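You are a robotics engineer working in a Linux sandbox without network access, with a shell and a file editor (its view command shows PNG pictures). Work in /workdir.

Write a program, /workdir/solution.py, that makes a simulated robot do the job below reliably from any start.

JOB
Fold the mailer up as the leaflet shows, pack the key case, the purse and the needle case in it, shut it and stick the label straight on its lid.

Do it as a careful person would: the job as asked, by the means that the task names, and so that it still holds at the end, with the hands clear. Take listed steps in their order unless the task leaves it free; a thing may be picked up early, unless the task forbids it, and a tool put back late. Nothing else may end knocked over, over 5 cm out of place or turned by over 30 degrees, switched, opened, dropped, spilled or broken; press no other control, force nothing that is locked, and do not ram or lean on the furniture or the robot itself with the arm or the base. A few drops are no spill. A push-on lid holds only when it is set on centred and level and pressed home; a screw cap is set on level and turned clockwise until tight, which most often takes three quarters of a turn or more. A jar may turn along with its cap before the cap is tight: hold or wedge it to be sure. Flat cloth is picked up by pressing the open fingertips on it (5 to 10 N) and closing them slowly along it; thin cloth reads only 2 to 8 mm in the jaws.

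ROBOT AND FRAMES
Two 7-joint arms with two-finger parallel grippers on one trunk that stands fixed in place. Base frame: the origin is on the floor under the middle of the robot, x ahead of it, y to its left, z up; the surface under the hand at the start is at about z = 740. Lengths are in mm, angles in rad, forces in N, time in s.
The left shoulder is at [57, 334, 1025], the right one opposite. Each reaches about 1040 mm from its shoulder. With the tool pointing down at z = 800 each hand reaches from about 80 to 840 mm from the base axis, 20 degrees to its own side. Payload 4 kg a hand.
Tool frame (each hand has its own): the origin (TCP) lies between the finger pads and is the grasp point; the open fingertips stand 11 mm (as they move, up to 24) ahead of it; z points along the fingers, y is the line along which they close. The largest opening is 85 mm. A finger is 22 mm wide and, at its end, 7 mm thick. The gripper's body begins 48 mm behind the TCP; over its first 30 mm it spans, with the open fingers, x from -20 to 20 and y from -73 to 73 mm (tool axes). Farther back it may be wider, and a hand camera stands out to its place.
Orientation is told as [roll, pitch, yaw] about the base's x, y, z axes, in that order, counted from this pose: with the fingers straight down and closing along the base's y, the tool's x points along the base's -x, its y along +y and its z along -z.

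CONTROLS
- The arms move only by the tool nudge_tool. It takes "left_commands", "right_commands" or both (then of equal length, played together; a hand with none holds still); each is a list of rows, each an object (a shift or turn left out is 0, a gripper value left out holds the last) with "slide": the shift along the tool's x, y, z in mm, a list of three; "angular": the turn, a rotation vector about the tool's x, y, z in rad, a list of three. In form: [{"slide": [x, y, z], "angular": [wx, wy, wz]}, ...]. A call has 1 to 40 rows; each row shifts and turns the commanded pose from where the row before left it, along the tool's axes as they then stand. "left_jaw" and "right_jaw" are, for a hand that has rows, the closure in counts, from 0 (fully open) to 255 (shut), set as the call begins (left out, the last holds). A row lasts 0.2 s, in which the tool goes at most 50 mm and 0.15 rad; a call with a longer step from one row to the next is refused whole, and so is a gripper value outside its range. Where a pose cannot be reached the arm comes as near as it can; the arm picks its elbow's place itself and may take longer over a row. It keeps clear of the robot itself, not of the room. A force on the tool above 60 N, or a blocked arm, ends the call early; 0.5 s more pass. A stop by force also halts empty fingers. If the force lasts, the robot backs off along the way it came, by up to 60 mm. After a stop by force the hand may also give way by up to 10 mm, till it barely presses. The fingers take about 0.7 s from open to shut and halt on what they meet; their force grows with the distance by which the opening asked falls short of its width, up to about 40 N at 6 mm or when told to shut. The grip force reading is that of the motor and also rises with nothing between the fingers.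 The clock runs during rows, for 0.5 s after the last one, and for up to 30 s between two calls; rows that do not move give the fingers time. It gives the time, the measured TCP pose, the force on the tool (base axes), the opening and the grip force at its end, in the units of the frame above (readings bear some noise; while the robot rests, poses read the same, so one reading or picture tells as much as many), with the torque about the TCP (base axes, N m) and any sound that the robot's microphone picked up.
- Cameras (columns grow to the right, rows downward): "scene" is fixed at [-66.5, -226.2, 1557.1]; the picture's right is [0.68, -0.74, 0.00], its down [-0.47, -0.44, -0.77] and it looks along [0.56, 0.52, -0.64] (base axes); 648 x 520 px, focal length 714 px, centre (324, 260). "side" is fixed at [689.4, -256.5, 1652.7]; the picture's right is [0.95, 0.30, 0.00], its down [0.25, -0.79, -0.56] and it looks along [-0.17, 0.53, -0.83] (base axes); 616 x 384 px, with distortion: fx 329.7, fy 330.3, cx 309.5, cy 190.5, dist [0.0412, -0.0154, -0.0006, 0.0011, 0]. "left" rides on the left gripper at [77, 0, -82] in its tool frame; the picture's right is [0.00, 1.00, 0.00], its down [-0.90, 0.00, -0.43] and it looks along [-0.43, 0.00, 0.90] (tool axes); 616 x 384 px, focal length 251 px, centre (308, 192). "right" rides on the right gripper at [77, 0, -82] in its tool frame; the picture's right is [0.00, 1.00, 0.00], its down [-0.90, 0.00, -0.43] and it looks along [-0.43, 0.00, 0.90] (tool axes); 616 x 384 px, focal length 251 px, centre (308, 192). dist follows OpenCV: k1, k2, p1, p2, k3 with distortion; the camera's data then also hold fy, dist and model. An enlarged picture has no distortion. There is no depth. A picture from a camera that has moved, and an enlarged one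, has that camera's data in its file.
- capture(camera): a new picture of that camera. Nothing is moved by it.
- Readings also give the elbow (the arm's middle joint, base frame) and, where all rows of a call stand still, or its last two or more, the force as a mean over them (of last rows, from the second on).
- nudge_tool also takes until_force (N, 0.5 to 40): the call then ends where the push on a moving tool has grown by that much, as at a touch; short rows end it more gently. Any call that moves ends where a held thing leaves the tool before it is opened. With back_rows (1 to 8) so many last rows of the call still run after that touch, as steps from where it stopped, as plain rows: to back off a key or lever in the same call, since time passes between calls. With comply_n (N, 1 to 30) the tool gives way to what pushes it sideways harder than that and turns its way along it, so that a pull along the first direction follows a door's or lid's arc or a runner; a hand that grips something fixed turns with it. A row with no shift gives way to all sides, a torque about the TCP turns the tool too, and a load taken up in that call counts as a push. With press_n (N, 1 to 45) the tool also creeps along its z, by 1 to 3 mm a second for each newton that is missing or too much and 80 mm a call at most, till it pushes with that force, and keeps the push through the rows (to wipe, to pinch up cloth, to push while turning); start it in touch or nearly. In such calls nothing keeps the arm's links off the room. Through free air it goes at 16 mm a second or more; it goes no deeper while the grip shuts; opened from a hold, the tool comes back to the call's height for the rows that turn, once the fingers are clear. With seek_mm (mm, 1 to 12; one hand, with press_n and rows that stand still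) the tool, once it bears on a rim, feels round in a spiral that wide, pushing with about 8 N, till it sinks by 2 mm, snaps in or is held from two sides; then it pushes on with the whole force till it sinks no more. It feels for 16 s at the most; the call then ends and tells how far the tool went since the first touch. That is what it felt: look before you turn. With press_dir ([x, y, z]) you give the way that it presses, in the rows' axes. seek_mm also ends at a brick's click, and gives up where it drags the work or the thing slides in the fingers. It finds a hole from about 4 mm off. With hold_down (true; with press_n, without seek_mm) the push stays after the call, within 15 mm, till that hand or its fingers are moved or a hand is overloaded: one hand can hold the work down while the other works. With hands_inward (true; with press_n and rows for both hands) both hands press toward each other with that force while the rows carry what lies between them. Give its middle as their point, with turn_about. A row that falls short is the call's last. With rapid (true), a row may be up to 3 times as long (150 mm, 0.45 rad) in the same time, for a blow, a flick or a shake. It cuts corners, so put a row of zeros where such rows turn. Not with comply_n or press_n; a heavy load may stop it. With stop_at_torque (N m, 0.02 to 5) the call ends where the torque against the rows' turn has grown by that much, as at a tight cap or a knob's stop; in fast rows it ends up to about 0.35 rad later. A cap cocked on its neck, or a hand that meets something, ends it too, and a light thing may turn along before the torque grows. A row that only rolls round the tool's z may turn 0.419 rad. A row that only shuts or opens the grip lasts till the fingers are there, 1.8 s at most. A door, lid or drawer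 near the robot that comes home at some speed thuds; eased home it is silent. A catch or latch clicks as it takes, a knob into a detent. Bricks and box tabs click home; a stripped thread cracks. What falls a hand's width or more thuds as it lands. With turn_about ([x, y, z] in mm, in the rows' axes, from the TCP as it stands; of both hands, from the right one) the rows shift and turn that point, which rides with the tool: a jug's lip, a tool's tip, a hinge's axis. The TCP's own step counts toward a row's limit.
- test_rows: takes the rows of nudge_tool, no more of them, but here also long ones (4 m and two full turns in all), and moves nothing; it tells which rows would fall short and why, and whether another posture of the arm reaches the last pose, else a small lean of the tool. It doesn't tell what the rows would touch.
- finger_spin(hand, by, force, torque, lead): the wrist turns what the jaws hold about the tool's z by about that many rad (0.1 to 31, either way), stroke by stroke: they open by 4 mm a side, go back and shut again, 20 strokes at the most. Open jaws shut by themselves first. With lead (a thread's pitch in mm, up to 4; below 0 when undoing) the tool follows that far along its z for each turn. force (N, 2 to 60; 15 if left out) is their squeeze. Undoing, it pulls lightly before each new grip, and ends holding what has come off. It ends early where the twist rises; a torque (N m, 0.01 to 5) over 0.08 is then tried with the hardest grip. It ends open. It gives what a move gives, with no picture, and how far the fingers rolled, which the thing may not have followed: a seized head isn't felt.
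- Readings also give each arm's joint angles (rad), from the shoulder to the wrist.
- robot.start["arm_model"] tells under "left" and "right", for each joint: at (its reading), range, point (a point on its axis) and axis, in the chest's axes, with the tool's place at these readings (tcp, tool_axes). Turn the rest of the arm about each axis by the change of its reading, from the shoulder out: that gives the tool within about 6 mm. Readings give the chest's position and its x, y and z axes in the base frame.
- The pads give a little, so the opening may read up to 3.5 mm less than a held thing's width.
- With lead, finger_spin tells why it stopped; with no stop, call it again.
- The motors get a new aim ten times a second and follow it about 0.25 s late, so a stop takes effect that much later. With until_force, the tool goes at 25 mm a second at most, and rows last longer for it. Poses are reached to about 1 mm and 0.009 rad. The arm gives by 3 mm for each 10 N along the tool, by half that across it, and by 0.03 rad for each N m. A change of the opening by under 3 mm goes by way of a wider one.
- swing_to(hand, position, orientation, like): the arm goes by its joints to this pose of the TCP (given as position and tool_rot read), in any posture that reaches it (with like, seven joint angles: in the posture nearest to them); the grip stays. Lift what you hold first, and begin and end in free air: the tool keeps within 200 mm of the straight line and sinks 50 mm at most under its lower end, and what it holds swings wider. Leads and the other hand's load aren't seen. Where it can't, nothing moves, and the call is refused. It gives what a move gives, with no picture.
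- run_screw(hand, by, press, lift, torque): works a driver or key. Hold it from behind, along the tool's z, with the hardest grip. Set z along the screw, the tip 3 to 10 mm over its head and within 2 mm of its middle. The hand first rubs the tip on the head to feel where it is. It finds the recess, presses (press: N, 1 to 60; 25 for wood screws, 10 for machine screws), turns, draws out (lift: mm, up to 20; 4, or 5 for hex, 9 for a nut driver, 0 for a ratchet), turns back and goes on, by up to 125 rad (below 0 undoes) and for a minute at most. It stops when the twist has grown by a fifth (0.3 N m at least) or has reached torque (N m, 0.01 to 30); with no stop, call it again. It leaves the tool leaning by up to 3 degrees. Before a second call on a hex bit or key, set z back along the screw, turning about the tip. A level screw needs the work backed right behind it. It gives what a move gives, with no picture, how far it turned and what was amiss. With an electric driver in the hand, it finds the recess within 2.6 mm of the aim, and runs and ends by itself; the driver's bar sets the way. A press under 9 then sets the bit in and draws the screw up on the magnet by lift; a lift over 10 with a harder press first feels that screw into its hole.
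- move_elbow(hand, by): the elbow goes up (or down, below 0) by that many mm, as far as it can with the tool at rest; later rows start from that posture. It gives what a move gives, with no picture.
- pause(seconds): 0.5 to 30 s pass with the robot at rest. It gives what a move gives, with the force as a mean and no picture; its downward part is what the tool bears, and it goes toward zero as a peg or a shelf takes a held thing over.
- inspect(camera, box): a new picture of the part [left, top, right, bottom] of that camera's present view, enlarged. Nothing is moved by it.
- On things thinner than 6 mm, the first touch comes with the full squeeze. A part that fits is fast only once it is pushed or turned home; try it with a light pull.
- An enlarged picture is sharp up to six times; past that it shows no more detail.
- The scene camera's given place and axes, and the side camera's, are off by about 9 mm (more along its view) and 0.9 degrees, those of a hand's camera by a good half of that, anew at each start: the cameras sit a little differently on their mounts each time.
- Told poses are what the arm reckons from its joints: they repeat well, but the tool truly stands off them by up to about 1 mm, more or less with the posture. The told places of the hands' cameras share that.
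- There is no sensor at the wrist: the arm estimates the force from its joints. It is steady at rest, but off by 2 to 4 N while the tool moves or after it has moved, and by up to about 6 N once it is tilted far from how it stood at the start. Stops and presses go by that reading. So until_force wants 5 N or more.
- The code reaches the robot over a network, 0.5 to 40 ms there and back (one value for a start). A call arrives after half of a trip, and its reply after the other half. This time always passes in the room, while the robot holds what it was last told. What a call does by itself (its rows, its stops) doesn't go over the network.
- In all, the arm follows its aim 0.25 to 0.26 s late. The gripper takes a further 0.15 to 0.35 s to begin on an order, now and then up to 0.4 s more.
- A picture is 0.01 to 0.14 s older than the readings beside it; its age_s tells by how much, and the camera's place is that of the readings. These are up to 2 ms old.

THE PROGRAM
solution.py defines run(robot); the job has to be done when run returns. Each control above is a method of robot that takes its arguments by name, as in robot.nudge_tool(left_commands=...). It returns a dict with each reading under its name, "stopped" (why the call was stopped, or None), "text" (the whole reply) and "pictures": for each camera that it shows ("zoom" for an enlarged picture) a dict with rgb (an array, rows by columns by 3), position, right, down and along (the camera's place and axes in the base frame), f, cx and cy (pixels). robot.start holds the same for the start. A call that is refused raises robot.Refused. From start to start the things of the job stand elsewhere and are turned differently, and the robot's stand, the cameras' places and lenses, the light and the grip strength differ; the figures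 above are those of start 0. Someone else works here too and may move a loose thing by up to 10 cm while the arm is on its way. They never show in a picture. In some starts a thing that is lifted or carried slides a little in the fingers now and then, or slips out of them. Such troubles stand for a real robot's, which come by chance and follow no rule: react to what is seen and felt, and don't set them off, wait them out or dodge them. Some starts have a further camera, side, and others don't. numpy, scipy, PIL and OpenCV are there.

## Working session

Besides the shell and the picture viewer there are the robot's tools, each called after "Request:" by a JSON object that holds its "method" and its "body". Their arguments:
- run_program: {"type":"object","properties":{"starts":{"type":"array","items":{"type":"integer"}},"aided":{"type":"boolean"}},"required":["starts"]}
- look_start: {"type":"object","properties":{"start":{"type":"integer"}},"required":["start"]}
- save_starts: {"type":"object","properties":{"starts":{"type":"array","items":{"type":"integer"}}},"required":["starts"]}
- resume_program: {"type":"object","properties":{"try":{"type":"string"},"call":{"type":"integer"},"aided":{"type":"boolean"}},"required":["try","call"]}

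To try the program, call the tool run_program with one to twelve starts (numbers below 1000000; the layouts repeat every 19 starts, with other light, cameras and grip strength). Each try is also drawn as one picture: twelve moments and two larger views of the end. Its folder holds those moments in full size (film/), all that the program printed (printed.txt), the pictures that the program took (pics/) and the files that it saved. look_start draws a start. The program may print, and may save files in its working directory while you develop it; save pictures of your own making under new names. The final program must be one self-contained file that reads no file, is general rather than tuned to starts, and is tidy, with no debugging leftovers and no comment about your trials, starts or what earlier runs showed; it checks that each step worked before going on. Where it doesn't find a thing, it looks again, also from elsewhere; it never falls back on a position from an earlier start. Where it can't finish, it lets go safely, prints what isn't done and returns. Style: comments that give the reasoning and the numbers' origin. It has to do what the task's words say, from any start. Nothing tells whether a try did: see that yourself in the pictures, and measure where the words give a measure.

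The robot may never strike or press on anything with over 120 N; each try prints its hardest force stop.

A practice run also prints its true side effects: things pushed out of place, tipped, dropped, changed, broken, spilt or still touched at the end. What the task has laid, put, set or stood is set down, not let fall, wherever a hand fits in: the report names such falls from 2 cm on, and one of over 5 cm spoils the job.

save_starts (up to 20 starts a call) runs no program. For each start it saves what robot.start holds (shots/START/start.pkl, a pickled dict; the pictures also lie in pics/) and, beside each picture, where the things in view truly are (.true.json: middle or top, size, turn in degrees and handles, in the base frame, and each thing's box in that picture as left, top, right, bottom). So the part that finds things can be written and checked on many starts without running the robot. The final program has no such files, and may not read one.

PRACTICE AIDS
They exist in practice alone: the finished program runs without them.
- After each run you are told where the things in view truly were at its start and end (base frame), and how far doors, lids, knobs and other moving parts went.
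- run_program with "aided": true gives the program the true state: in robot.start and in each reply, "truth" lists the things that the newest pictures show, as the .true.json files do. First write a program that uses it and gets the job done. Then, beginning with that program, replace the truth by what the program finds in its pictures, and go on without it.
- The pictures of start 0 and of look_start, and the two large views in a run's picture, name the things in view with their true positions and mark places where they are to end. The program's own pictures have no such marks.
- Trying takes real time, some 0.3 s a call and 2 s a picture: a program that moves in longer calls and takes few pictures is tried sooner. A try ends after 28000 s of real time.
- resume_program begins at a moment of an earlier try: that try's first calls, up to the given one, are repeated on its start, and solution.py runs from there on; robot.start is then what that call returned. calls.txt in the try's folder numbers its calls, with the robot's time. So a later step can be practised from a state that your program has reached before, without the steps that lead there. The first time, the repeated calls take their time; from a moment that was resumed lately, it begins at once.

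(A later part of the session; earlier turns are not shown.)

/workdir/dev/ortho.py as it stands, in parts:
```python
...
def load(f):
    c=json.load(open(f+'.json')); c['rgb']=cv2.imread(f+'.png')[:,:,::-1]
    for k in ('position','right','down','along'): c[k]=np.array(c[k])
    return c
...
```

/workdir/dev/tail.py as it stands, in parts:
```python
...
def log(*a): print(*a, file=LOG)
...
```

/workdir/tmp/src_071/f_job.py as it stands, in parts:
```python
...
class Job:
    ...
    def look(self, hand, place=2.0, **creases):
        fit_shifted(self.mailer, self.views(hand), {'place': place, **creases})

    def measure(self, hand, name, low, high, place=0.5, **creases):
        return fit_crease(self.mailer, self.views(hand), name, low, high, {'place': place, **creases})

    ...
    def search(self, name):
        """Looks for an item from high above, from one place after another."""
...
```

```bash
cd /workdir; for s in 67 62 80 70 87 63 72 73 74; do echo "=== $s"; sed -n '/== label_lid/,$p' runs/071_start$s/log.txt | cut -c1-220; done
```

```text
=== 67
== label_lid #517 t926 real 1884
#526 t939 again label true [672.0, -25.0, 815.0] -119.0 tilt 0 err [ 0.6 -2.6] 0
#541 t961 peeled label true [641.0, -5.0, 865.0] -116.0 tilt 57 err [ 31.6 -22.6] -3
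askew (25,)
#545 t967 label_lid look at [605 235] -92 err [-2.5  0.6] 0.0 | q0.38 
held label: seen [-1.5  0.2  3.4] 3.1 true [-2.7  0.3  6. ] 3.0 tilt 29
label on lid [161.9  11.7  75. ] yaw -3.0 tilt 0 [815.0, 816.0]
OK t1028 real 2071
=== 62
== label_lid #479 t875 real 1806
#488 t887 again label true [587.0, 20.0, 815.0] -124.0 tilt 0 err [ 0.3 -0.9] -0
#504 t910 peeled label true [562.0, 37.0, 879.0] -121.0 tilt 37 err [ 25.3 -18. ] -3
askew (25,)
#508 t916 label_lid look at [604 242] -92 err [-2.4  1.6] -0.1 | q0.40 
label on lid [ 16.6   9.4 119. ] yaw 3.0 tilt 13 [849.0, 870.0]
FAILED #514 t929 label_lid the label is not in the hand ['label_lid:1793', 'stick:1961', 'stick:1770', 'held_label:1951', 'held_label:1750']
{'front': 85.9, 'back': 87.0, 'lid': 91.1, 'flap': 88.5, 'lo': 89.6, 'lt': 92.5, 'li': 87.9, 'lfe': 89.5, 'lbe': 89.5, 'lw': 88.1, 'ro': 89.7, 'rt': 93.9, 'ri': 86.4, 'rfe': 89.5, 'rbe': 89.6, 'rw': 88.1}
=== 80
== label_lid #504 t922 real 1901
#512 t933 again label true [727.0, -20.0, 815.0] -127.0 tilt 0 err [ 0.  -4.3] 0
#528 t957 peeled label true [706.0, -5.0, 886.0] -125.0 tilt 16 err [ 21.  -19.2] -2
askew (25,)
#532 t962 label_lid look at [605 235] -92 err [-3.1 -0.6] 1.0 | q0.39 
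label on lid [ 10.8   3.7 125. ] yaw 5.0 tilt 33 [838.0, 891.0]
FAILED #537 t974 label_lid the label is not in the hand ['label_lid:1793', 'stick:1961', 'stick:1770', 'held_label:1951', 'held_label:1750']
{'front': 85.1, 'back': 91.1, 'lid': 91.1, 'flap': 88.5, 'lo': 89.6, 'lt': 91.7, 'li': 88.7, 'lfe': 89.5, 'lbe': 89.6, 'lw': 88.1, 'ro': 89.6, 'rt': 90.3, 'ri': 90.0, 'rfe': 89.5, 'rbe': 89.6, 'rw': 88.2}
=== 70
== label_lid #510 t930 real 1945
#518 t941 again label true [788.0, -24.0, 815.0] -117.0 tilt 0 err [-0.2  0.5] 0
#533 t962 peeled label true [753.0, -4.0, 866.0] -118.0 tilt 65 err [ 34.9 -19.5] 2
askew (25,)
#537 t967 label_lid look at [607 236] -94 err [-2.  -0.6] 0.3 | q0.40 
held label: seen [-2.8  2.3  0.3] 3.5 true [-1.4  2.6  0. ] -0.3 tilt 23
label on lid [18.9  1.2 70. ] yaw 0.0 tilt 2 [808.0, 812.0]
OK t1028 real 2123
=== 87
== label_lid #507 t913 real 1872
#515 t923 again label true [641.0, -2.0, 815.0] -107.0 tilt 0 err [ 0.4 -2.5] 0
#530 t945 peeled label true [602.0, 10.0, 868.0] -108.0 tilt 65 err [ 39.4 -14.6] 1
askew (20,)
#534 t950 label_lid look at [602 236] -91 err [1.5 0.6] 0.2 | q0.41 
held label: seen [-2.4  0.6  0.6] 2.7 true [-2.5  0.4  2. ] -0.2 tilt 23
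label on lid [21.4  2.2 70. ] yaw 0.0 tilt 2 [808.0, 812.0]
OK t1009 real 2055
=== 63
== label_lid #494 t891 real 1754
#503 t904 again label true [733.0, -69.0, 815.0] -87.0 tilt 0 err [ 0.6 -1.4] 0
#519 t928 peeled label true [691.0, -71.0, 869.0] -89.0 tilt 65 err [42.7  0.5] 2
askew (5,)
#523 t933 label_lid look at [604 237] -91 err [-1.6 -1.6] -0.1 | q0.42 
held label: seen [-2. -2.  0.] 3.1 true [-1.5 -0.8  1. ] -0.9 tilt 24
label on lid [18.9  1.8 70. ] yaw 0.0 tilt 2 [808.0, 812.0]
OK t991 real 1939
=== 72
== label_lid #499 t892 real 1784
#507 t903 again label true [757.0, -6.0, 815.0] -103.0 tilt 0 err [1.4 0.3] -0
#522 t926 peeled label true [718.0, 5.0, 868.0] -104.0 tilt 65 err [ 40.4 -10.7] 0
askew (20,)
#526 t931 label_lid look at [603 227] -93 err [-3.2 -0.5] 0.6 | q0.40 
held label: seen [-3.1  1.5  0.1] 3.4 true [-1.  0.  0.] 0.4 tilt 24
label on lid [19.9  1.4 70. ] yaw 0.0 tilt 2 [808.0, 812.0]
OK t990 real 1976
=== 73
== label_lid #520 t945 real 1899
#529 t959 again label true [769.0, -1.0, 815.0] -91.0 tilt 0 err [-0.1 -2.5] 0
#544 t980 peeled label true [729.0, 0.0, 868.0] -93.0 tilt 65 err [39.8 -3.5] 2
askew (15,)
#548 t985 label_lid look at [607 236] -92 err [2.2 0.4] 0.4 | q0.44 
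held label: seen [-2.2  0.4 -0.4] 2.3 true [-3.   0.4 -1. ] -1.4 tilt 24
label on lid [21.4  2.1 70. ] yaw 0.0 tilt 2 [808.0, 812.0]
OK t1044 real 2082
=== 74
== label_lid #445 t813 real 1695
#453 t826 again label true [606.0, 61.0, 815.0] -65.0 tilt 0 err [ 0.2 -0.4] 0
#468 t847 peeled label true [567.0, 44.0, 870.0] -67.0 tilt 65 err [39.2 16.7] 2
askew (5,)
#472 t852 label_lid look at [604 297] -94 err [-2.2  0.9] -0.3 | q0.36 
held label: seen [-2.7  2.3 -0.3] 1.5 true [-1.4  2.  -1. ] -1.7 tilt 24
label on lid [18.  -0.8 70. ] yaw -1.0 tilt 2 [808.0, 812.0]
OK t913 real 1889
```

```bash
cd /workdir; cat dev/tr.py; python dev/tr.py runs/071_start67 527 548 r; echo; python dev/tr.py runs/071_start62 490 506 r;  echo; python dev/tr.py runs/071_start80 514 530 r; echo;  python dev/tr.py runs/071_start70 520 535 r
```

```text
import pickle,sys,numpy as np
# tr.py run_dir from to [hands] [j]
np.set_printoptions(precision=1,suppress=True,linewidth=220)
t=pickle.load(open(sys.argv[1]+'/trace.pkl','rb')); a,b=int(sys.argv[2]),int(sys.argv[3]); hs=[h for h in ('left','right') if h[0] in (sys.argv[4] if len(sys.argv)>4 else 'lr')]
for n,name,r,k in t:
    if a<=n<=b:
        s='#%d t%.1f %s %s'%(n,r['t'],name[:5],{x:(np.round(y,2).tolist() if isinstance(y,list) else y) for x,y in k.items() if x not in('press_dir','like','position','orientation')})
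        for h in hs: s+=' | %s p%s r%s F%s T%s w%.1f'%(h[0],np.array(r[h+'_position']),np.degrees(r[h+'_tool_rot']),np.array(r[h+'_contact_force']),np.round(r[h+'_wrist_torque'],2).tolist(),r[h+'_grip_width'])+(' q%s'%np.round(r[h+'_joint angles'],2).tolist() if len(sys.argv)>5 else '')
        print(s, (r['stopped'] or '')[:40])
#527 t940.7 nudge {'right_jaw': 171} | r p[490.2 -57.9 982.5] r[ 27.7   1.  -93.9] F[-1.3  0.6  1.1] T[-0.07, -0.18, -0.05] w28.5 
#528 t942.4 move_ {'hand': 'right', 'by': -55.987612592037266} | r p[490.6 -58.6 982.9] r[ 27.8   1.1 -93.9] F[-1.3 -0.3  0.6] T[-0.01, -0.06, -0.05] w28.5 
#529 t944.2 nudge {'right_jaw': 171} | r p[570.8  19.7 943.2] r[ 69.6   8.4 -94.9] F[-1.5  1.   2.3] T[-0.16, 0.11, -0.01] w28.5 
#530 t945.3 move_ {'hand': 'right', 'by': -32.12660939714573} | r p[571.6  19.5 942.7] r[ 69.7   8.3 -95. ] F[-1.4  1.7  1.6] T[-0.18, 0.05, -0.08] w28.5 
#531 t946.0 nudge {'right_jaw': 171} | r p[571.1  19.9 913.9] r[ 69.8   8.4 -94.8] F[-2.1  1.6  2.1] T[-0.21, 0.14, -0.12] w28.5 
#532 t947.1 pause {'seconds': 0.5} | r p[571.3  19.7 913.6] r[ 69.6   8.3 -94.9] F[-1.8  1.6  2. ] T[-0.22, 0.11, -0.14] w28.5 
#534 t949.0 nudge {} | r p[603.7  18.3 841. ] r[ 69.6   8.3 -95.1] F[-1.8  1.5  2.7] T[-0.23, 0.23, -0.19] w28.5 
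#535 t951.0 nudge {} | r p[637.1  16.8 828.5] r[ 69.6   8.3 -95.1] F[-0.8  2.8  1.9] T[-0.24, 0.19, -0.38] w28.5 
#536 t953.3 nudge {'right_jaw': 255} | r p[637.4  16.7 829.3] r[ 69.8   8.3 -95.3] F[-0.3  3.   4.5] T[-0.23, 0.1, -0.58] w0.3 
#537 t956.7 nudge {} | r p[652.4   8.8 848.6] r[  30.1   21.4 -106.1] F[-1.3  3.1 -1.5] T[-0.13, -0.01, -0.35] w0.3 
#538 t958.6 nudge {} | r p[650.4   7.4 849.4] r[  29.8   21.3 -105.8] F[  2.4   1.  -13. ] T[0.07, -0.13, 0.01] w0.3 
#539 t960.4 nudge {} | r p[623.   24.4 911.6] r[  34.3   20.5 -104.3] F[ -1.1   0.5 -20.7] T[0.3, 0.01, -0.19] w0.3 
#540 t961.4 pause {'seconds': 0.5} | r p[623.7  24.1 912.2] r[  34.3   20.6 -104.3] F[ -1.    0.6 -21.6] T[0.26, 0.08, -0.17] w0.6 
#542 t964.0 nudge {'left_jaw': 1} | r p[623.6  24.3 912.2] r[  34.3   20.6 -104.3] F[ -1.1   0.8 -20.9] T[0.22, 0.15, -0.17] w0.6 
#543 t965.9 nudge {'left_jaw': 1} | r p[623.6  24.3 912.2] r[  34.3   20.6 -104.3] F[ -0.6   0.2 -20.2] T[0.26, 0.33, -0.09] w0.6 
#544 t967.0 pause {'seconds': 0.5} | r p[623.6  24.3 912.2] r[  34.3   20.6 -104.3] F[ -0.5   0.7 -20.2] T[0.26, 0.29, -0.1] w0.6 
#546 t971.8 nudge {} | r p[579.4 155.5 903.8] r[ 58.5  14.5 -78.4] F[  0.5   2.1 -20.3] T[-0.06, 0.89, -0.28] w3.5 
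#547 t975.1 nudge {} | r p[559.3 240.7 860. ] r[ 89.6  -1.4 -66.7] F[-0.1  3.1  1.1] T[-0.27, 0.29, -0.33] w0.3 
#548 t976.4 nudge {} | r p[559.3 239.7 859.5] r[ 88.6  -1.  -66.8] F[-0.8  2.2  0.5] T[-0.21, 0.19, -0.3] w0.3 

#490 t889.8 nudge {'right_jaw': 171} | r p[461.6 -26.1 980.2] r[ 31.7  -0.3 -97.7] F[-0.1  0.7  1.1] T[-0.27, -0.1, -0.02] w28.5 
#491 t891.2 move_ {'hand': 'right', 'by': -41.282011995691754} | r p[461.4 -25.7 980.3] r[ 31.8  -0.1 -97.5] F[1.1 2.  0.2] T[-0.54, 0.06, -0.12] w28.5 
#492 t892.9 nudge {'right_jaw': 171} | r p[491.8  75.2 943.7] r[  69.4    8.2 -100.8] F[ 0.9 -1.3  0.1] T[-0.46, -0.08, 0.29] w28.5 
#493 t894.0 move_ {'hand': 'right', 'by': -29.668571440047856} | r p[491.9  75.2 943.4] r[  69.8    8.1 -100.6] F[ 0.7 -0.2  0.2] T[-0.45, -0.04, 0.21] w28.5 
#494 t894.7 nudge {'right_jaw': 171} | r p[491.6  75.5 914.2] r[  70.     8.1 -100.6] F[ 0.6 -0.1  2.1] T[-0.37, 0.27, 0.15] w28.5 
#495 t895.7 pause {'seconds': 0.5} | r p[491.7  75.5 914.5] r[  69.9    8.1 -100.6] F[0.7 0.9 1.7] T[-0.39, 0.24, 0.03] w28.5 
#497 t897.6 nudge {} | r p[524.6  70.2 841.9] r[  69.9    8.1 -100.7] F[ 1.8 -0.1 -0.1] T[-0.44, -0.05, 0.1] w28.5 
#498 t899.6 nudge {} | r p[556.7  66.1 830.1] r[  69.9    8.1 -100.7] F[ 1.1 -0.6  0.4] T[-0.5, 0.06, 0.19] w28.5 
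#499 t901.9 nudge {'right_jaw': 255} | r p[556.6  66.1 829.9] r[  69.9    8.2 -100.7] F[ 1.9 -0.9  1.7] T[-0.27, 0.28, 0.36] w0.3 
#500 t905.0 nudge {} | r p[571.2  56.  849.2] r[  30.1   21.4 -111.7] F[-3.2  0.8 -1.2] T[-0.3, 0.12, -0.15] w0.3 
#501 t906.9 nudge {} | r p[570.8  54.3 852.2] r[  30.3   21.2 -111.4] F[  4.7  -2.4 -11.8] T[-0.23, 0.34, 0.01] w0.3 
#502 t909.4 nudge {} | r p[544.4  74.7 917.4] r[  35.5   20.1 -109.3] F[ 0.7  0.6 -0.2] T[-0.25, -0.06, -0.01] w0.3 
#503 t910.4 pause {'seconds': 0.5} | r p[544.4  74.7 917.5] r[  35.5   20.1 -109.3] F[ 0.9  0.6 -0.3] T[-0.25, -0.05, -0.01] w0.3 
#505 t912.4 nudge {'left_jaw': 1} | r p[544.4  74.8 917.5] r[  35.5   20.1 -109.3] F[1.5 0.6 0.6] T[-0.24, 0.08, 0.0] w0.3 
#506 t915.0 nudge {'left_jaw': 1} | r p[544.4  74.5 917.4] r[  35.5   20.1 -109.3] F[0.8 0.8 0.3] T[-0.36, -0.07, 0.03] w0.3 

#514 t935.9 nudge {'right_jaw': 171} | r p[525.6 -43.4 979.5] r[ 31.8  -0.8 -99.1] F[ 0.3  0.6 -0.3] T[0.07, 0.15, 0.07] w27.6 
#515 t937.1 move_ {'hand': 'right', 'by': -31.830631315160794} | r p[525.5 -43.6 979.5] r[ 31.9  -0.8 -99. ] F[ 2.4  0.4 -1.1] T[0.19, 0.44, 0.03] w27.6 
#516 t938.9 nudge {'right_jaw': 171} | r p[633.   36.4 943.6] r[  69.8    8.2 -103.3] F[ 1.5  0.2 -0.3] T[0.42, 0.17, 0.0] w27.6 
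#517 t940.0 move_ {'hand': 'right', 'by': -26.776906780415477} | r p[633.5  36.1 943.3] r[  69.8    8.2 -103.2] F[0.6 0.3 0.1] T[0.41, 0.35, 0.0] w27.6 
#518 t940.8 nudge {'right_jaw': 171} | r p[633.6  36.1 914.1] r[  70.     8.2 -103.2] F[ 1.4  0.3 -0.1] T[0.3, 0.38, -0.04] w27.6 
#519 t941.8 pause {'seconds': 0.5} | r p[633.6  35.9 913.9] r[  69.9    8.2 -103.2] F[1.3 0.2 0.2] T[0.31, 0.43, -0.05] w27.6 
#521 t943.8 nudge {} | r p[665.6  30.1 842. ] r[  69.9    8.2 -103.2] F[1.1 1.  0.2] T[0.28, 0.31, -0.1] w27.6 
#522 t945.7 nudge {} | r p[698.1  23.8 829.8] r[  69.9    8.2 -103.2] F[0.3 1.  0.3] T[0.28, 0.39, -0.11] w27.6 
#523 t948.1 nudge {'right_jaw': 255} | r p[697.9  24.  829.3] r[  69.8    8.4 -103.3] F[0.2 1.3 0.7] T[0.5, 0.46, -0.16] w0.4 
#524 t951.2 nudge {} | r p[711.5  13.9 848.8] r[  30.1   21.7 -114.2] F[-2.9  2.7 -3.3] T[0.0, 0.39, -0.44] w0.8 
#525 t953.1 nudge {} | r p[712.   12.5 851.3] r[  30.3   21.5 -114. ] F[  3.7  -2.1 -14.7] T[0.25, 0.32, -0.19] w0.4 
#526 t955.6 nudge {} | r p[686.6  33.3 916.4] r[  35.9   20.3 -111.8] F[1.9 0.6 1.7] T[0.09, 0.63, 0.26] w0.4 
#527 t956.7 pause {'seconds': 0.5} | r p[686.6  33.2 916.7] r[  35.9   20.3 -111.8] F[2.2 0.5 1.4] T[0.1, 0.63, 0.23] w0.4 
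#529 t958.6 nudge {'left_jaw': 1} | r p[686.5  33.3 916.7] r[  35.9   20.3 -111.8] F[1.9 0.4 0.4] T[0.1, 0.51, 0.21] w0.4 
#530 t960.7 nudge {'left_jaw': 1} | r p[686.5  33.4 916.7] r[  35.9   20.3 -111.8] F[1.7 0.8 0.1] T[0.08, 0.49, 0.1] w0.4 

#520 t943.9 move_ {'hand': 'right', 'by': -31.800002894938142} | r p[560.8 -44.5 977.8] r[ 34.7   2.3 -93.6] F[-0.5  2.4 -0.1] T[-0.43, -0.35, 0.03] w27.7 
#521 t945.4 nudge {'right_jaw': 171} | r p[685.8  19.8 944.4] r[ 69.2   8.2 -93.1] F[-0.4  3.7  0.8] T[-0.32, -0.06, -0.43] w27.7 
#522 t946.4 move_ {'hand': 'right', 'by': -26.15773073587319} | r p[685.4  19.4 943.5] r[ 69.7   8.1 -93. ] F[-1.3  3.2  2. ] T[-0.24, 0.18, -0.23] w27.7 
#523 t947.1 nudge {'right_jaw': 171} | r p[685.6  19.5 913.9] r[ 69.8   8.1 -92.9] F[-1.5  2.9  0.7] T[-0.3, -0.17, -0.3] w27.7 
#524 t948.1 pause {'seconds': 0.5} | r p[685.7  19.1 913.6] r[ 69.7   8.1 -93. ] F[-1.2  2.6  0.6] T[-0.29, -0.19, -0.28] w27.7 
#526 t950.1 nudge {} | r p[718.1  19.5 842. ] r[ 69.7   8.1 -93. ] F[-0.9  3.4  1.6] T[-0.32, -0.1, -0.3] w27.7 
#527 t952.0 nudge {} | r p[751.3  19.8 829.3] r[ 69.7   8.1 -93. ] F[-0.8  2.9  0.3] T[-0.32, -0.11, -0.44] w27.7 
#528 t954.3 nudge {'right_jaw': 255} | r p[751.5  19.7 830. ] r[ 70.    8.3 -93. ] F[-0.3  2.8  2.1] T[-0.14, -0.25, -0.49] w0.3 
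#529 t957.4 nudge {} | r p[767.7  12.1 850.7] r[  30.4   21.4 -103.7] F[1.3 3.5 3.5] T[-0.34, -0.22, -0.45] w0.7 
#530 t959.4 nudge {} | r p[765.2  11.1 851.1] r[  30.    21.3 -103.4] F[ 6.4  1.9 -6.2] T[-0.16, -0.31, 0.04] w0.3 
#531 t961.1 nudge {} | r p[738.3  25.7 918.2] r[  35.5   19.8 -101.5] F[-0.9  2.1  0.3] T[-0.38, -0.19, -0.31] w0.3 
#532 t962.1 pause {'seconds': 0.5} | r p[738.   26.5 917.8] r[  35.5   19.8 -101.5] F[-0.8  2.1  0.4] T[-0.41, -0.17, -0.27] w0.3 
#534 t963.8 nudge {'left_jaw': 1} | r p[738.   26.4 917.9] r[  35.5   19.8 -101.5] F[-0.9  1.6  0.4] T[-0.4, -0.22, -0.16] w0.3 
#535 t966.1 nudge {'left_jaw': 1} | r p[738.   26.4 917.8] r[  35.5   19.8 -101.5] F[-0.9  1.8 -0.1] T[-0.47, -0.25, -0.08] w0.3 
```

```bash
cd /workdir; ls runs/071_start67/pics | tail -20; ls runs/071_start62/pics | tail -20
```

```text
552_left.json
552_left.png
554_right.json
554_right.png
558_left.json
558_left.png
567_left.json
567_left.png
581_left.json
581_left.png
588_left.json
588_left.png
597_left.json
597_left.png
601_left.json
601_left.png
606_left.json
606_left.png
642_left.json
642_left.png
520_left.json
520_left.png
529_left.json
529_left.png
542_left.json
542_left.png
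551_left.json
551_left.png
559_left.json
559_left.png
563_left.json
563_left.png
569_left.json
569_left.png
570_scene.json
570_scene.png
571_left.json
571_left.png
572_right.json
572_right.png
--
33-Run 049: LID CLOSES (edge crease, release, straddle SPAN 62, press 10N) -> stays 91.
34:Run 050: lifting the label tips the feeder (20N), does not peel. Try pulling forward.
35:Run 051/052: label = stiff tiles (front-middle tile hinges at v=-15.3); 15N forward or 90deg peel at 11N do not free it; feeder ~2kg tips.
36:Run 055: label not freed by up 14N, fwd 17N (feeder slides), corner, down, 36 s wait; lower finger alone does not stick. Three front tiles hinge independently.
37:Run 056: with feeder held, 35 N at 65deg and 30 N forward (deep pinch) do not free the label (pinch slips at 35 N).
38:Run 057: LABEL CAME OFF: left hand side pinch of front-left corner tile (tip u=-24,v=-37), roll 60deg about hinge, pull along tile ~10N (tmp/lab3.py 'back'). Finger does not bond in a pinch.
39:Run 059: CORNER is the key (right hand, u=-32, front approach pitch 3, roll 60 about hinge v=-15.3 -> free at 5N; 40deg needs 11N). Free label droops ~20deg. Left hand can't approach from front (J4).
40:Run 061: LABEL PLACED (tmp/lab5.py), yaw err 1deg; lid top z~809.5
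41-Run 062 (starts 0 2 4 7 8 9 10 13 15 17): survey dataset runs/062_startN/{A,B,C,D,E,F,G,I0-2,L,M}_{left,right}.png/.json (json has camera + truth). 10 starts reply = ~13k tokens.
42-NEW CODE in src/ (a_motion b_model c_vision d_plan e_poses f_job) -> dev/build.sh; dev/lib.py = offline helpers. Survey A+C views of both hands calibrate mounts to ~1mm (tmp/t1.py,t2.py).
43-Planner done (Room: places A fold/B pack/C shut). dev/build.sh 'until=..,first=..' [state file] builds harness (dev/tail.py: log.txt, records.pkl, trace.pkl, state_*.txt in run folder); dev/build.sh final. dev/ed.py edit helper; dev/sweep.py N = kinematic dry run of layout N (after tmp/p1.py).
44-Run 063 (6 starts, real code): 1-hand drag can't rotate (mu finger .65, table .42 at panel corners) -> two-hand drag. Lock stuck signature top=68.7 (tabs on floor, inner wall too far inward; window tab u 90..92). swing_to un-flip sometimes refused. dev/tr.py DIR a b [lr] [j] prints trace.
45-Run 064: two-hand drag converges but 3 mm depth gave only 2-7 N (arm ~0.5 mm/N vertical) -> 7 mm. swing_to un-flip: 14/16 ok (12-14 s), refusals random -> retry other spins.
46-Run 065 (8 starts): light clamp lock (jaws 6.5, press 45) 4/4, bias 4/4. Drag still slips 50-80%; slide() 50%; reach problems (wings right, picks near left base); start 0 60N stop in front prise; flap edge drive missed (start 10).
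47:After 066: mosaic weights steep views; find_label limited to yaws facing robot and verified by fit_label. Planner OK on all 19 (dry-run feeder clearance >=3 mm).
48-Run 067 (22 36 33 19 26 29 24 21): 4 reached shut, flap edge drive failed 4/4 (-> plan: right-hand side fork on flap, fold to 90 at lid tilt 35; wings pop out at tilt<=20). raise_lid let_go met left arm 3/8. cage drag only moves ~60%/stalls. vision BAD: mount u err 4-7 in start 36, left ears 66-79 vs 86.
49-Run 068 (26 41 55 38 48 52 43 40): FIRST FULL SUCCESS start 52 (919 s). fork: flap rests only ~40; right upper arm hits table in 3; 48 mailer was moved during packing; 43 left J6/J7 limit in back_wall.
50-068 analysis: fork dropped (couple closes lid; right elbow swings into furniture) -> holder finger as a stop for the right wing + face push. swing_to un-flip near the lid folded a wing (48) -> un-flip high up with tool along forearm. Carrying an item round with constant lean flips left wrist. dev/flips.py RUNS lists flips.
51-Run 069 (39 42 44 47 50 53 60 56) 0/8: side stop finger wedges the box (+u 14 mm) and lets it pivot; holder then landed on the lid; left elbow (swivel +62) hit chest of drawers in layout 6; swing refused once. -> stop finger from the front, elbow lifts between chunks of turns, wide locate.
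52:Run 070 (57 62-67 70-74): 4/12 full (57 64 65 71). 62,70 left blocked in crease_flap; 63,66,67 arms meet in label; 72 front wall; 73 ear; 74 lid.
```

```bash
cd /workdir; for s in 84 78; do echo "=== $s"; sed -n '/== pack_all/,$p' runs/071_start$s/log.txt | cut -c1-200; done; python dev/tr.py runs/071_start84 428 452 lr | cut -c1-260
```

```text
=== 84
== pack_all #340 t636 real 1299
#345 t642 pack_all look at [501 232] -94 err [ 0.4 -1.7] 1.3 back=84(nan) lid=3(0) | q0.49 
#356 t660 picked lean 25 spin -90 w47.6 key case true [380.0, 667.0, 748.0] 91.0 tilt 0 err [-2.5  0. ] -1
  held key case (array([-1.2, -6.1]), np.float64(-89.31338842068249)) true [ -0.   -4.8 125. ]
#369 t682 pack_all look at [501 232] -94 err [-1.5 -2.8] 1.0 back=84(86) | q0.48 
packed key case [ 1.3  9.1 11. ] yaw -89.01087357683593 tilt 0
#379 t696 picked lean 25 spin 90 w52.0 purse true [623.0, 619.0, 749.0] 90.0 tilt 0 err [-1.   1.5] 0
  held purse (array([ 0.5, -9. ]), np.float64(-87.01087357683593)) true [  0.1  -8.  128. ]
#392 t718 pack_all look at [501 232] -94 err [-1.7 -2.1] 1.1 back=84(86) | q0.49 
packed purse [ 2.5  6.4 29. ] yaw 89.86446960247622 tilt 0
#403 t732 picked lean 25 spin 100 w40.0 needle case true [460.0, 751.0, 748.0] -81.0 tilt 0 err [-0.5  1. ] 1
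  held needle case (array([ 0.4, -7.5]), np.float64(-87.13553039752378)) true [  0.2  -7.7 126. ]
#417 t755 pack_all look at [501 232] -94 err [-2.9 -2.3] 1.0 back=84(86) | q0.48 
packed needle case [ 1.6  8.6 46. ] yaw 88.98655121983313 tilt 0
== wings #417 t755 real 1505
#449 t814 wings measure at [570 183] -75 err [-63.2  46.4] -18.7 lid=39(39) back=84(nan) | q-0.39 <<< BAD
== shut #449 t814 real 1620
#456 t823 shut look at [570 183] -75 err [-60.8  21.9] -4.8 lid=38(39) flap=10(9) | q-0.30 <<< BAD
#470 t857 shut measure at [570 183] -74 err [-60.8  25.8] -5.5 flap=91(10) lid=38(46) | q-0.13 <<< BAD
#480 t870 shut look at [558 206] -78 err [-9.4 -0.7] 3.0 lid=39(46) flap=92(10) | q-0.05 <<< BAD
#484 t876 shut look at [557 208] -78 err [2.  1.1] 1.8 back=86(87) lid=44(44) | q0.39 
#491 t900 shut measure at [557 209] -77 err [1.1 1.4] 1.6 lid=74(72) | q0.31 
FAILED #491 t900 shut the lid did not stay shut ['shut:1698']
{'front': 88.2, 'back': 91.1, 'lid': 72.2, 'flap': 10.2, 'lo': 89.6, 'lt': 90.8, 'li': 87.1, 'lfe': 89.5, 'lbe': 89.5, 'lw': 88.1, 'ro': 90.3, 'rt': 91.1, 'ri': 89.3, 'rfe': 90.0, 'rbe': 90.0, 'rw': 8
  #498 STOP stopped in row 3 (right hand): the held thing left the tool; the commanded pose is now the measured one
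=== 78
== pack_all #329 t623 real 1304
#334 t630 pack_all look at [499 230] -94 err [ 0.2 -0.2] 0.6 back=85(nan) lid=3(0) | flap 2(11) q0.43 
#345 t647 picked lean 25 spin 90 w47.7 key case true [529.0, 650.0, 748.0] -90.0 tilt 0 err [0. 2.] 0
  held key case (array([-2.5, -7.7]), np.float64(85.42307044363884)) true [ -0.8  -8.3 124. ]
#358 t669 pack_all look at [500 230] -94 err [ 1.  -1.5] 0.5 back=84(86) | flap 2(11) q0.47 
packed key case [-1.3  7.8 11. ] yaw -89.46871424118063 tilt 0
#367 t680 picked lean 25 spin 18 w52.4 purse true [427.0, 734.0, 749.0] -160.0 tilt 0 err [-1.   1.5] -2
  held purse (array([ 0.5, -7.5]), np.float64(-86.46871424118063)) true [  0.6  -7.1 126. ]
#379 t699 pack_all look at [500 230] -94 err [ 0.9 -1.5] 0.5 back=84(86) | flap 2(11) q0.46 
packed purse [ 0.8  6.9 29. ] yaw -89.51513057486034 tilt 0
#391 t711 picked lean 25 spin -26 w40.0 needle case true [673.0, 538.0, 748.0] -25.0 tilt 0 err [-2.   1.5] -1
  held needle case (array([ 0.3, -4.5]), np.float64(-86.51513057486034)) true [  0.5  -4.1 119. ]
#403 t729 pack_all look at [500 230] -94 err [ 0.9 -1.4] 0.5 back=84(86) | flap 2(11) q0.45 
packed needle case [ 0.8  6.9 46. ] yaw -89.47291944755153 tilt 0
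== wings #403 t729 real 1487
#434 t787 wings measure at [606 235] -93 err [ 0.6 -0.5] 0.4 lid=29(nan) back=87(nan) | q0.36 
== shut #434 t787 real 1599
#441 t796 shut look at [606 235] -93 err [-0.5 -1.7] -0.1 lid=28(nan) flap=11(10) | q0.27 
#454 t830 shut measure at [608 236] -93 err [ 0.4 -1. ] 0.6 flap=63(nan) lid=26(22) | lw 87(54) rw 87(56) q0.12 
#465 t845 shut look at [608 236] -93 err [ 0.9 -1.5] -0.2 lid=23(22) flap=70(37) | lw 87(54) rw 87(56) q0.33 <<< BAD
#469 t852 shut look at [607 239] -93 err [ 0.4 -1. ] 0.5 back=88(88) lid=22(22) | lw 87(54) rw 87(60) q0.29 
  #470 STOP stopped in row 7 (right hand): the held thing left the tool; the commanded pose is now the measured one
  #473 STOP stopped in row 8 (left hand): the arm was blocked; the commanded pose is now the measured one
FAILED #473 t868 shut a move was stopped: stopped in row 8 (left hand): the arm was blocked; the commanded pose is now the measured  ['shut:1693', 'go:1117', 'both:1133']
{'front': 85.8, 'back': 88.7, 'lid': 23.0, 'flap': 123.4, 'lo': 89.6, 'lt': 94.9, 'li': 87.0, 'lfe': 89.5, 'lbe': 89.5, 'lw': 48.1, 'ro': 89.6, 'rt': 94.9, 'ri': 85.4, 'rfe': 89.5, 'rbe': 89.5, 'rw': 
  #478 STOP stopped in row 4 (left hand): the held thing left the tool; the commanded pose is now the measured one
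#428 t769.8 move_ {'hand': 'right', 'by': 300.0} | l p[500.9 477.9 933.2] r[ 0.3 10.  87.3] F[ 1.2 -0.8  0.7] T[0.21, 0.04, 0.05] w84.8 | r p[475.   -7.3 932.6] r[  -9.6    4.  -161. ] F[ 0.9 -2.2 -0.2] T[0.16, 0.13, -0.13] w0.0 
#429 t771.1 nudge {} | l p[500.9 477.9 933.2] r[ 0.3 10.  87.3] F[ 0.4 -0.8  1.2] T[0.15, 0.09, 0.05] w84.8 | r p[475.7  -8.  933.2] r[  0.2  10.3 -92.8] F[ 0.4 -2.   0.5] T[0.12, -0.11, -0.24] w0.0 
#430 t774.0 move_ {'hand': 'right', 'by': 300.0} | l p[500.9 478.  933.2] r[ 0.3 10.  87.3] F[ 1.5 -0.2  0.7] T[0.14, 0.22, 0.06] w84.8 | r p[475.5  -7.8 932.7] r[  0.   10.2 -93.1] F[ 1.4 -0.8 -1.2] T[0.21, 0.07, -0.13] w0.0 
#431 t775.6 nudge {'left_jaw': 75, 'right_jaw': 75} | l p[580.2 359.4 917.2] r[ 3.2  0.  87.4] F[ 0.  -0.1 -0.1] T[0.13, 0.13, 0.05] w60.0 | r p[566.4 102.9 917.3] r[ -3.    0.2 -93.2] F[ 1.4 -1.9  0. ] T[0.07, -0.05, -0.14] w59.6 
#432 t777.9 nudge {'left_jaw': 255, 'right_jaw': 255} | l p[580.4 359.  917.6] r[ 3.3  0.  87.3] F[0.8 2.1 0.3] T[-0.03, 0.21, -0.02] w2.8 | r p[566.1 102.9 917.2] r[ -3.1   0.2 -93.2] F[ 0.7 -1.2 -0.2] T[-0.05, 0.09, -0.19] w2.8 
#433 t781.6 nudge {} | l p[536.1 315.3 920. ] r[  -0.4   -3.3 -176.4] F[0.8 3.2 0.9] T[0.28, 0.12, 0.23] w2.8 | r p[527.3 150.9 919.2] r[  0.3  -3.1 170.7] F[ 0.6 -7.1  0.8] T[0.4, 0.05, -0.23] w2.8 
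#434 t786.5 nudge {} | l p[563.7 338.8 847.7] r[   7.8   50.1 -172.7] F[2.5 1.7 0.5] T[0.0, 0.17, 0.14] w3.2 | r p[555.  175.2 850.8] r[ -7.5  49.5 167. ] F[-2.7 -4.4  8.8] T[-0.29, 0.4, -0.28] w3.2 
#435 t793.0 pause {'seconds': 6} | l p[563.9 338.8 847.7] r[   7.8   50.1 -172.7] F[3.1 2.1 0.4] T[-0.02, 0.23, 0.14] w3.2 | r p[555.5 175.1 850.6] r[ -7.5  49.6 167. ] F[-1.9 -3.8  8.7] T[-0.33, 0.32, -0.43] w2.8 
#436 t794.8 nudge {'left_jaw': 182, 'right_jaw': 182} | l p[563.7 337.4 846.9] r[   7.3   49.5 -173.3] F[ 2.3 -0.6  0.6] T[0.15, 0.34, 0.07] w24.0 | r p[555.5 175.4 847.6] r[ -7.5  49.6 167.5] F[-1.3  0.8  1.9] T[-0.47, 0.19, -0.43] w24.0 
#437 t795.7 nudge {} | l p[547.4 341.3 861.2] r[   7.3   49.5 -173.3] F[ 3.5 -1.3  0.4] T[0.14, 0.37, 0.02] w24.0 | r p[540.  176.7 860.9] r[ -7.6  49.7 167.5] F[ 0.6 -1.9  0.7] T[0.08, 0.12, -0.2] w24.0 
#438 t798.0 nudge {} | l p[556.7 510.9 971.6] r[   6.7   49.5 -174. ] F[ 2.9 -1.9 -0.4] T[0.29, 0.25, 0.11] w24.0 | r p[530.4   5.8 969.7] r[ -7.5  49.6 167.6] F[-1.5 -1.9 -0.8] T[-0.01, -0.12, -0.31] w24.0 
#439 t800.3 nudge {} | l p[575.  506.8 957.4] r[   7.9   27.8 -174.9] F[ 2.5 -1.3 -0.5] T[0.24, 0.24, 0.13] w24.0 | r p[530.5   6.5 970.3] r[ -7.5  49.6 167.5] F[-0.4 -2.3  0.8] T[0.05, 0.03, -0.07] w24.0 
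#440 t803.0 move_ {'hand': 'left', 'by': 300.0} | l p[574.8 506.7 957.2] r[   8.    27.8 -174.9] F[ 2.6 -0.7  1. ] T[0.01, 0.44, -0.01] w24.0 | r p[530.5   6.4 970.3] r[ -7.5  49.6 167.5] F[-0.4 -1.8  0.2] T[0.06, 0.05, 0.02] w24.0 
#441 t804.4 nudge {} | l p[602.  501.2 934.8] r[  10.    -0.9 -177. ] F[ 1.3 -0.4  0.6] T[0.15, 0.14, -0.05] w24.0 | r p[530.4   6.4 970.4] r[ -7.5  49.6 167.5] F[ 0.7 -1.2 -0.8] T[0.08, 0.11, -0.01] w24.0 
#442 t805.9 nudge {} | l p[602.7 499.8 934.3] r[   6.9   -6.8 -139. ] F[ 0.2 -0.9  1. ] T[0.39, 0.13, -0.1] w24.0 | r p[530.5   6.4 970.3] r[ -7.5  49.6 167.5] F[ 0.4 -1.4  1. ] T[-0.02, 0.17, -0.21] w24.0 
#443 t807.6 nudge {} | l p[603.  497.5 933.1] r[ -0.1  -9.8 -93. ] F[ 1.3 -0.8  2.1] T[0.22, 0.31, -0.03] w24.0 | r p[530.5   6.4 970.3] r[ -7.5  49.6 167.5] F[ 1.  -2.6  0.4] T[0.02, 0.23, -0.02] w24.0 
#444 t809.2 nudge {} | l p[603.1 497.9 933.4] r[ -0.1  -9.7 -93.1] F[1.5 0.  1. ] T[0.15, 0.25, -0.12] w24.0 | r p[550.    8.8 955.9] r[ -8.2  28.  168.9] F[ 0.3 -0.8  0.2] T[-0.01, 0.09, -0.08] w24.0 
#445 t810.6 nudge {} | l p[603.  498.  933.4] r[ -0.1  -9.7 -93.2] F[1.4 0.  0.5] T[0.19, 0.21, 0.01] w24.0 | r p[577.9  13.2 933.5] r[-10.1  -0.9 171. ] F[ 0.2 -1.2 -0.3] T[0.13, -0.07, -0.17] w24.0 
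#446 t811.3 nudge {} | l p[602.9 498.  933.2] r[ -0.1  -9.7 -93.1] F[1.5 0.1 0.5] T[0.11, 0.31, 0.01] w24.0 | r p[578.1  12.3 933. ] r[-10.1   0.2 176.9] F[ 0.5 -1.8  0.5] T[0.1, 0.06, -0.2] w24.0 
#447 t813.0 nudge {'left_jaw': 1} | l p[589.8 436.7 920.6] r[ -0.2 -29.9 -93.2] F[ 1.1 -0.4  1.3] T[0.47, 0.18, -0.14] w85.2 | r p[578.1  12.4 933.5] r[-10.1   0.3 176.8] F[ 0.8 -1.8 -0.6] T[0.3, -0.07, -0.04] w24.0 
#448 t814.0 pause {'seconds': 0.5} | l p[589.8 436.7 920.6] r[ -0.2 -29.9 -93.2] F[ 1.  -0.4  1.2] T[0.47, 0.18, -0.09] w85.2 | r p[578.1  12.4 933.4] r[-10.1   0.3 176.8] F[ 0.5 -1.9 -0.2] T[0.25, -0.13, -0.15] w24.0 
#450 t815.9 nudge {'right_jaw': 255} | l p[589.7 437.  920.5] r[ -0.2 -29.9 -93.2] F[ 1.3 -0.1  1.3] T[0.37, 0.13, -0.2] w85.2 | r p[477.2  78.2 913.7] r[ -6.9  31.6 174.2] F[ 2.1 -1.9  0.8] T[-0.07, 0.34, -0.08] w0.0 
#451 t819.2 nudge {'right_jaw': 255} | l p[589.8 436.9 920.6] r[ -0.2 -29.9 -93.2] F[ 1.1 -1.1  1.6] T[0.49, 0.12, -0.15] w85.2 | r p[481.7 172.2 868.3] r[ -0.5  68.4 175.6] F[-0.3 -1.6  2.3] T[-0.26, 0.29, -0.09] w0.0 
#452 t820.2 pause {'seconds': 0.5} | l p[589.9 436.9 920.6] r[ -0.2 -29.9 -93.2] F[ 0.7 -0.9  1.4] T[0.39, 0.1, -0.2] w85.2 | r p[481.8 171.7 868.2] r[ -0.5  68.4 175.8] F[ 0.3 -1.7  2.8] T[-0.08, 0.54, -0.15] w0.0 
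```

```bash
cd /workdir; cat > tmp/w1.py <<'E'
import pickle,sys,re,numpy as np,glob
np.set_printoptions(precision=1,suppress=True,linewidth=220)
for d in sorted(glob.glob('runs/07[01]_start*')):
    L=open(d+'/log.txt').read()
    m=re.search(r'== wings #(\d+)',L); m2=re.search(r'== shut #(\d+)',L)
    if not(m and m2): continue
    t=pickle.load(open(d+'/trace.pkl','rb'))
    seg=[x for x in t if int(m[1])<x[0]<=int(m2[1])]
    k=[i for i,x in enumerate(seg) if x[1]=='pause' and x[3].get('seconds')==6][0]
    r=seg[k][2]
    line=re.search(r'wings measure.*',L)[0]
    pre=re.findall(r'pack_all look.*',L)[-1]
    print(d[-11:], 'F',np.array(r['left_contact_force']),np.array(r['right_contact_force']),'J4 after back %.2f %.2f'%(seg[k+2][2]['left_joint angles'][3],seg[k+2][2]['right_joint angles'][3]), line[17:90], '| pre',pre[pre.index('err'):][:36])
E
python tmp/w1.py
```

```text
070_start57 F [0.7 1.8 3.5] [-1.6 -2.2 -0.9] J4 after back 2.49 1.45 [603 235] -93 err [1.6 1.4] 0.5 lid=36(34) back=85(nan) | q0.33  | pre err [0.8 0.8] -0.0 back=85(86) | q0.
070_start62 F [-0.6  3.7  1.4] [ 0.6 -1.5  3.5] J4 after back 2.49 1.45 [604 233] -95 err [1.3 1. ] 0.5 lid=34(nan) back=86(nan) | q0.38  | pre err [-1.   0.3] -0.4 back=84(86) | q
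070_start63 F [0.8 1.  2. ] [-0.1 -1.8 -2.4] J4 after back 2.48 1.45 [605 234] -94 err [ 0.4 -2.1] 0.0 lid=37(35) back=84(nan) | q0.45  | pre err [-0.  -1.3] 0.2 back=83(85) | q0
070_start64 F [-0.6  1.2  4.3] [ 0.6 -1.  -0.4] J4 after back 2.50 1.46 [602 233] -93 err [ 0.6 -0.5] 0.7 lid=35(nan) back=85(nan) | q0.35  | pre err [ 0.6 -1.3] 0.4 back=84(86) | q0
070_start65 F [-1.4 -0.1  4.1] [0.3 4.3 5.6] J4 after back 2.49 1.41 [604 249] -93 err [-1.3 -0.6] 0.4 lid=32(30) back=84(nan) | rt 93(85) q0. | pre err [-1.5 -1.3] 0.8 back=84(85) | rt
070_start66 F [-2.8  3.6 -1.7] [2.5 0.1 5.6] J4 after back 2.48 1.45 [603 233] -93 err [-1.2 -0.5] 0.4 lid=38(40) back=86(nan) | q0.35  | pre err [-2.4 -1.9] 0.5 back=83(85) | q0
070_start67 F [ 1.6 -1.   4.9] [-0.9  1.3  2.7] J4 after back 2.49 1.46 [604 234] -93 err [2.9 0.4] 0.0 lid=35(33) back=85(nan) | q0.39  | pre err [ 2.1 -1. ] 0.1 back=84(87) | fl
070_start70 F [-0.4  2.  -0.8] [-1.4  0.4  3.9] J4 after back 2.49 1.45 [605 235] -94 err [ 0.7 -0.6] 0.3 lid=30(29) back=85(nan) | q0.42  | pre err [-1.6 -1.5] 0.4 back=83(86) | q0
070_start71 F [-2.4 -0.3  7.8] [ 1.4 -0.7 -0.9] J4 after back 2.48 1.44 [601 233] -93 err [0.7 0.9] 0.4 lid=29(nan) back=85(nan) | q0.40  | pre err [1.6 0.6] -0.4 back=84(86) | q0.
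070_start74 F [-1.1  1.8  5.9] [-0.6 -3.2  0.1] J4 after back 2.46 1.21 [599 273] -91 err [1.1 0. ] 0.6 lid=38(nan) back=87(nan) | q0.37  | pre err [ 1.1 -1. ] 0.7 back=84(86) | q0
071_start62 F [-1.3  2.7  4.6] [ 1.  -2.4  1.5] J4 after back 2.48 1.44 [602 236] -94 err [1.3 1.4] 0.8 lid=35(nan) back=85(nan) | q0.36  | pre err [1. 1.] -0.4 back=84(86) | q0.45
071_start63 F [2.2 2.  5.8] [ 1.9 -1.4 -0.2] J4 after back 2.48 1.46 [603 234] -93 err [ 0.3 -1.2] 0.2 lid=33(35) back=86(nan) | q0.44  | pre err [ 2.1 -1.3] 0.4 back=85(87) | fl
071_start67 F [2.3 0.3 5.5] [-2.6  2.3  0.8] J4 after back 2.48 1.44 [603 233] -93 err [2.9 0.4] 0.4 lid=29(28) back=85(nan) | q0.41  | pre err [ 2.4 -1.2] -0.1 back=84(86) | q
071_start70 F [-0.5 -1.3 -0.9] [-0.8  2.9  3.6] J4 after back 2.48 1.46 [605 234] -94 err [ 0.4 -1.4] 0.2 lid=35(34) back=86(nan) | q0.41  | pre err [-1.4 -2. ] 0.2 back=83(86) | q0
071_start72 F [-0.9  4.5  2.6] [ 0.3 -2.3  0.1] J4 after back 2.48 1.45 [604 233] -93 err [ 0.3 -1.1] -0.2 lid=37(37) back=84(nan) | rt 93(87) q0 | pre err [ 0.2 -0.2] 0.2 back=83(85) | rt
071_start73 F [0.5 0.  3.4] [ 3.7  1.5 -3. ] J4 after back 2.48 1.46 [606 234] -93 err [ 2.3 -0.7] 0.7 lid=36(35) back=85(nan) | q0.46  | pre err [ 1. -1.] 0.3 back=83(86) | q0.5
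071_start74 F [-1.2  0.8  3.8] [ 1.7 -1.6  4.8] J4 after back 2.45 1.22 [603 294] -94 err [ 0.5 -0.6] 0.3 lid=37(nan) back=84(nan) | q0.39  | pre err [ 1.1 -1.2] 0.5 back=83(85) | q0
071_start78 F [-0.5 -0.5  3.3] [ 0.4  0.8 -4.1] J4 after back 2.49 1.46 [606 235] -93 err [ 0.6 -0.5] 0.4 lid=29(nan) back=87(nan) | q0.36  | pre err [ 0.9 -1.4] 0.5 back=84(86) | fl
071_start80 F [-2.   0.9  4.6] [0.8 0.4 0. ] J4 after back 2.49 1.45 [603 233] -93 err [2.3 0.4] 0.8 lid=32(30) back=84(nan) | q0.42  | pre err [ 2.4 -3. ] 0.4 back=83(85) | q0
071_start84 F [3.1 2.1 0.4] [-1.9 -3.8  8.7] J4 after back 2.49 1.39 [570 183] -75 err [-63.2  46.4] -18.7 lid=39(39) back=84(nan) | q-0.39 << | pre err [-2.9 -2.3] 1.0 back=84(86) | q0
071_start87 F [1.5 4.6 2.9] [-0.1  0.2 -1.7] J4 after back 2.49 1.46 [603 233] -92 err [2.  0.5] -0.1 lid=37(nan) back=85(nan) | q0.39  | pre err [2.6 0.2] 0.1 back=84(86) | flap
```

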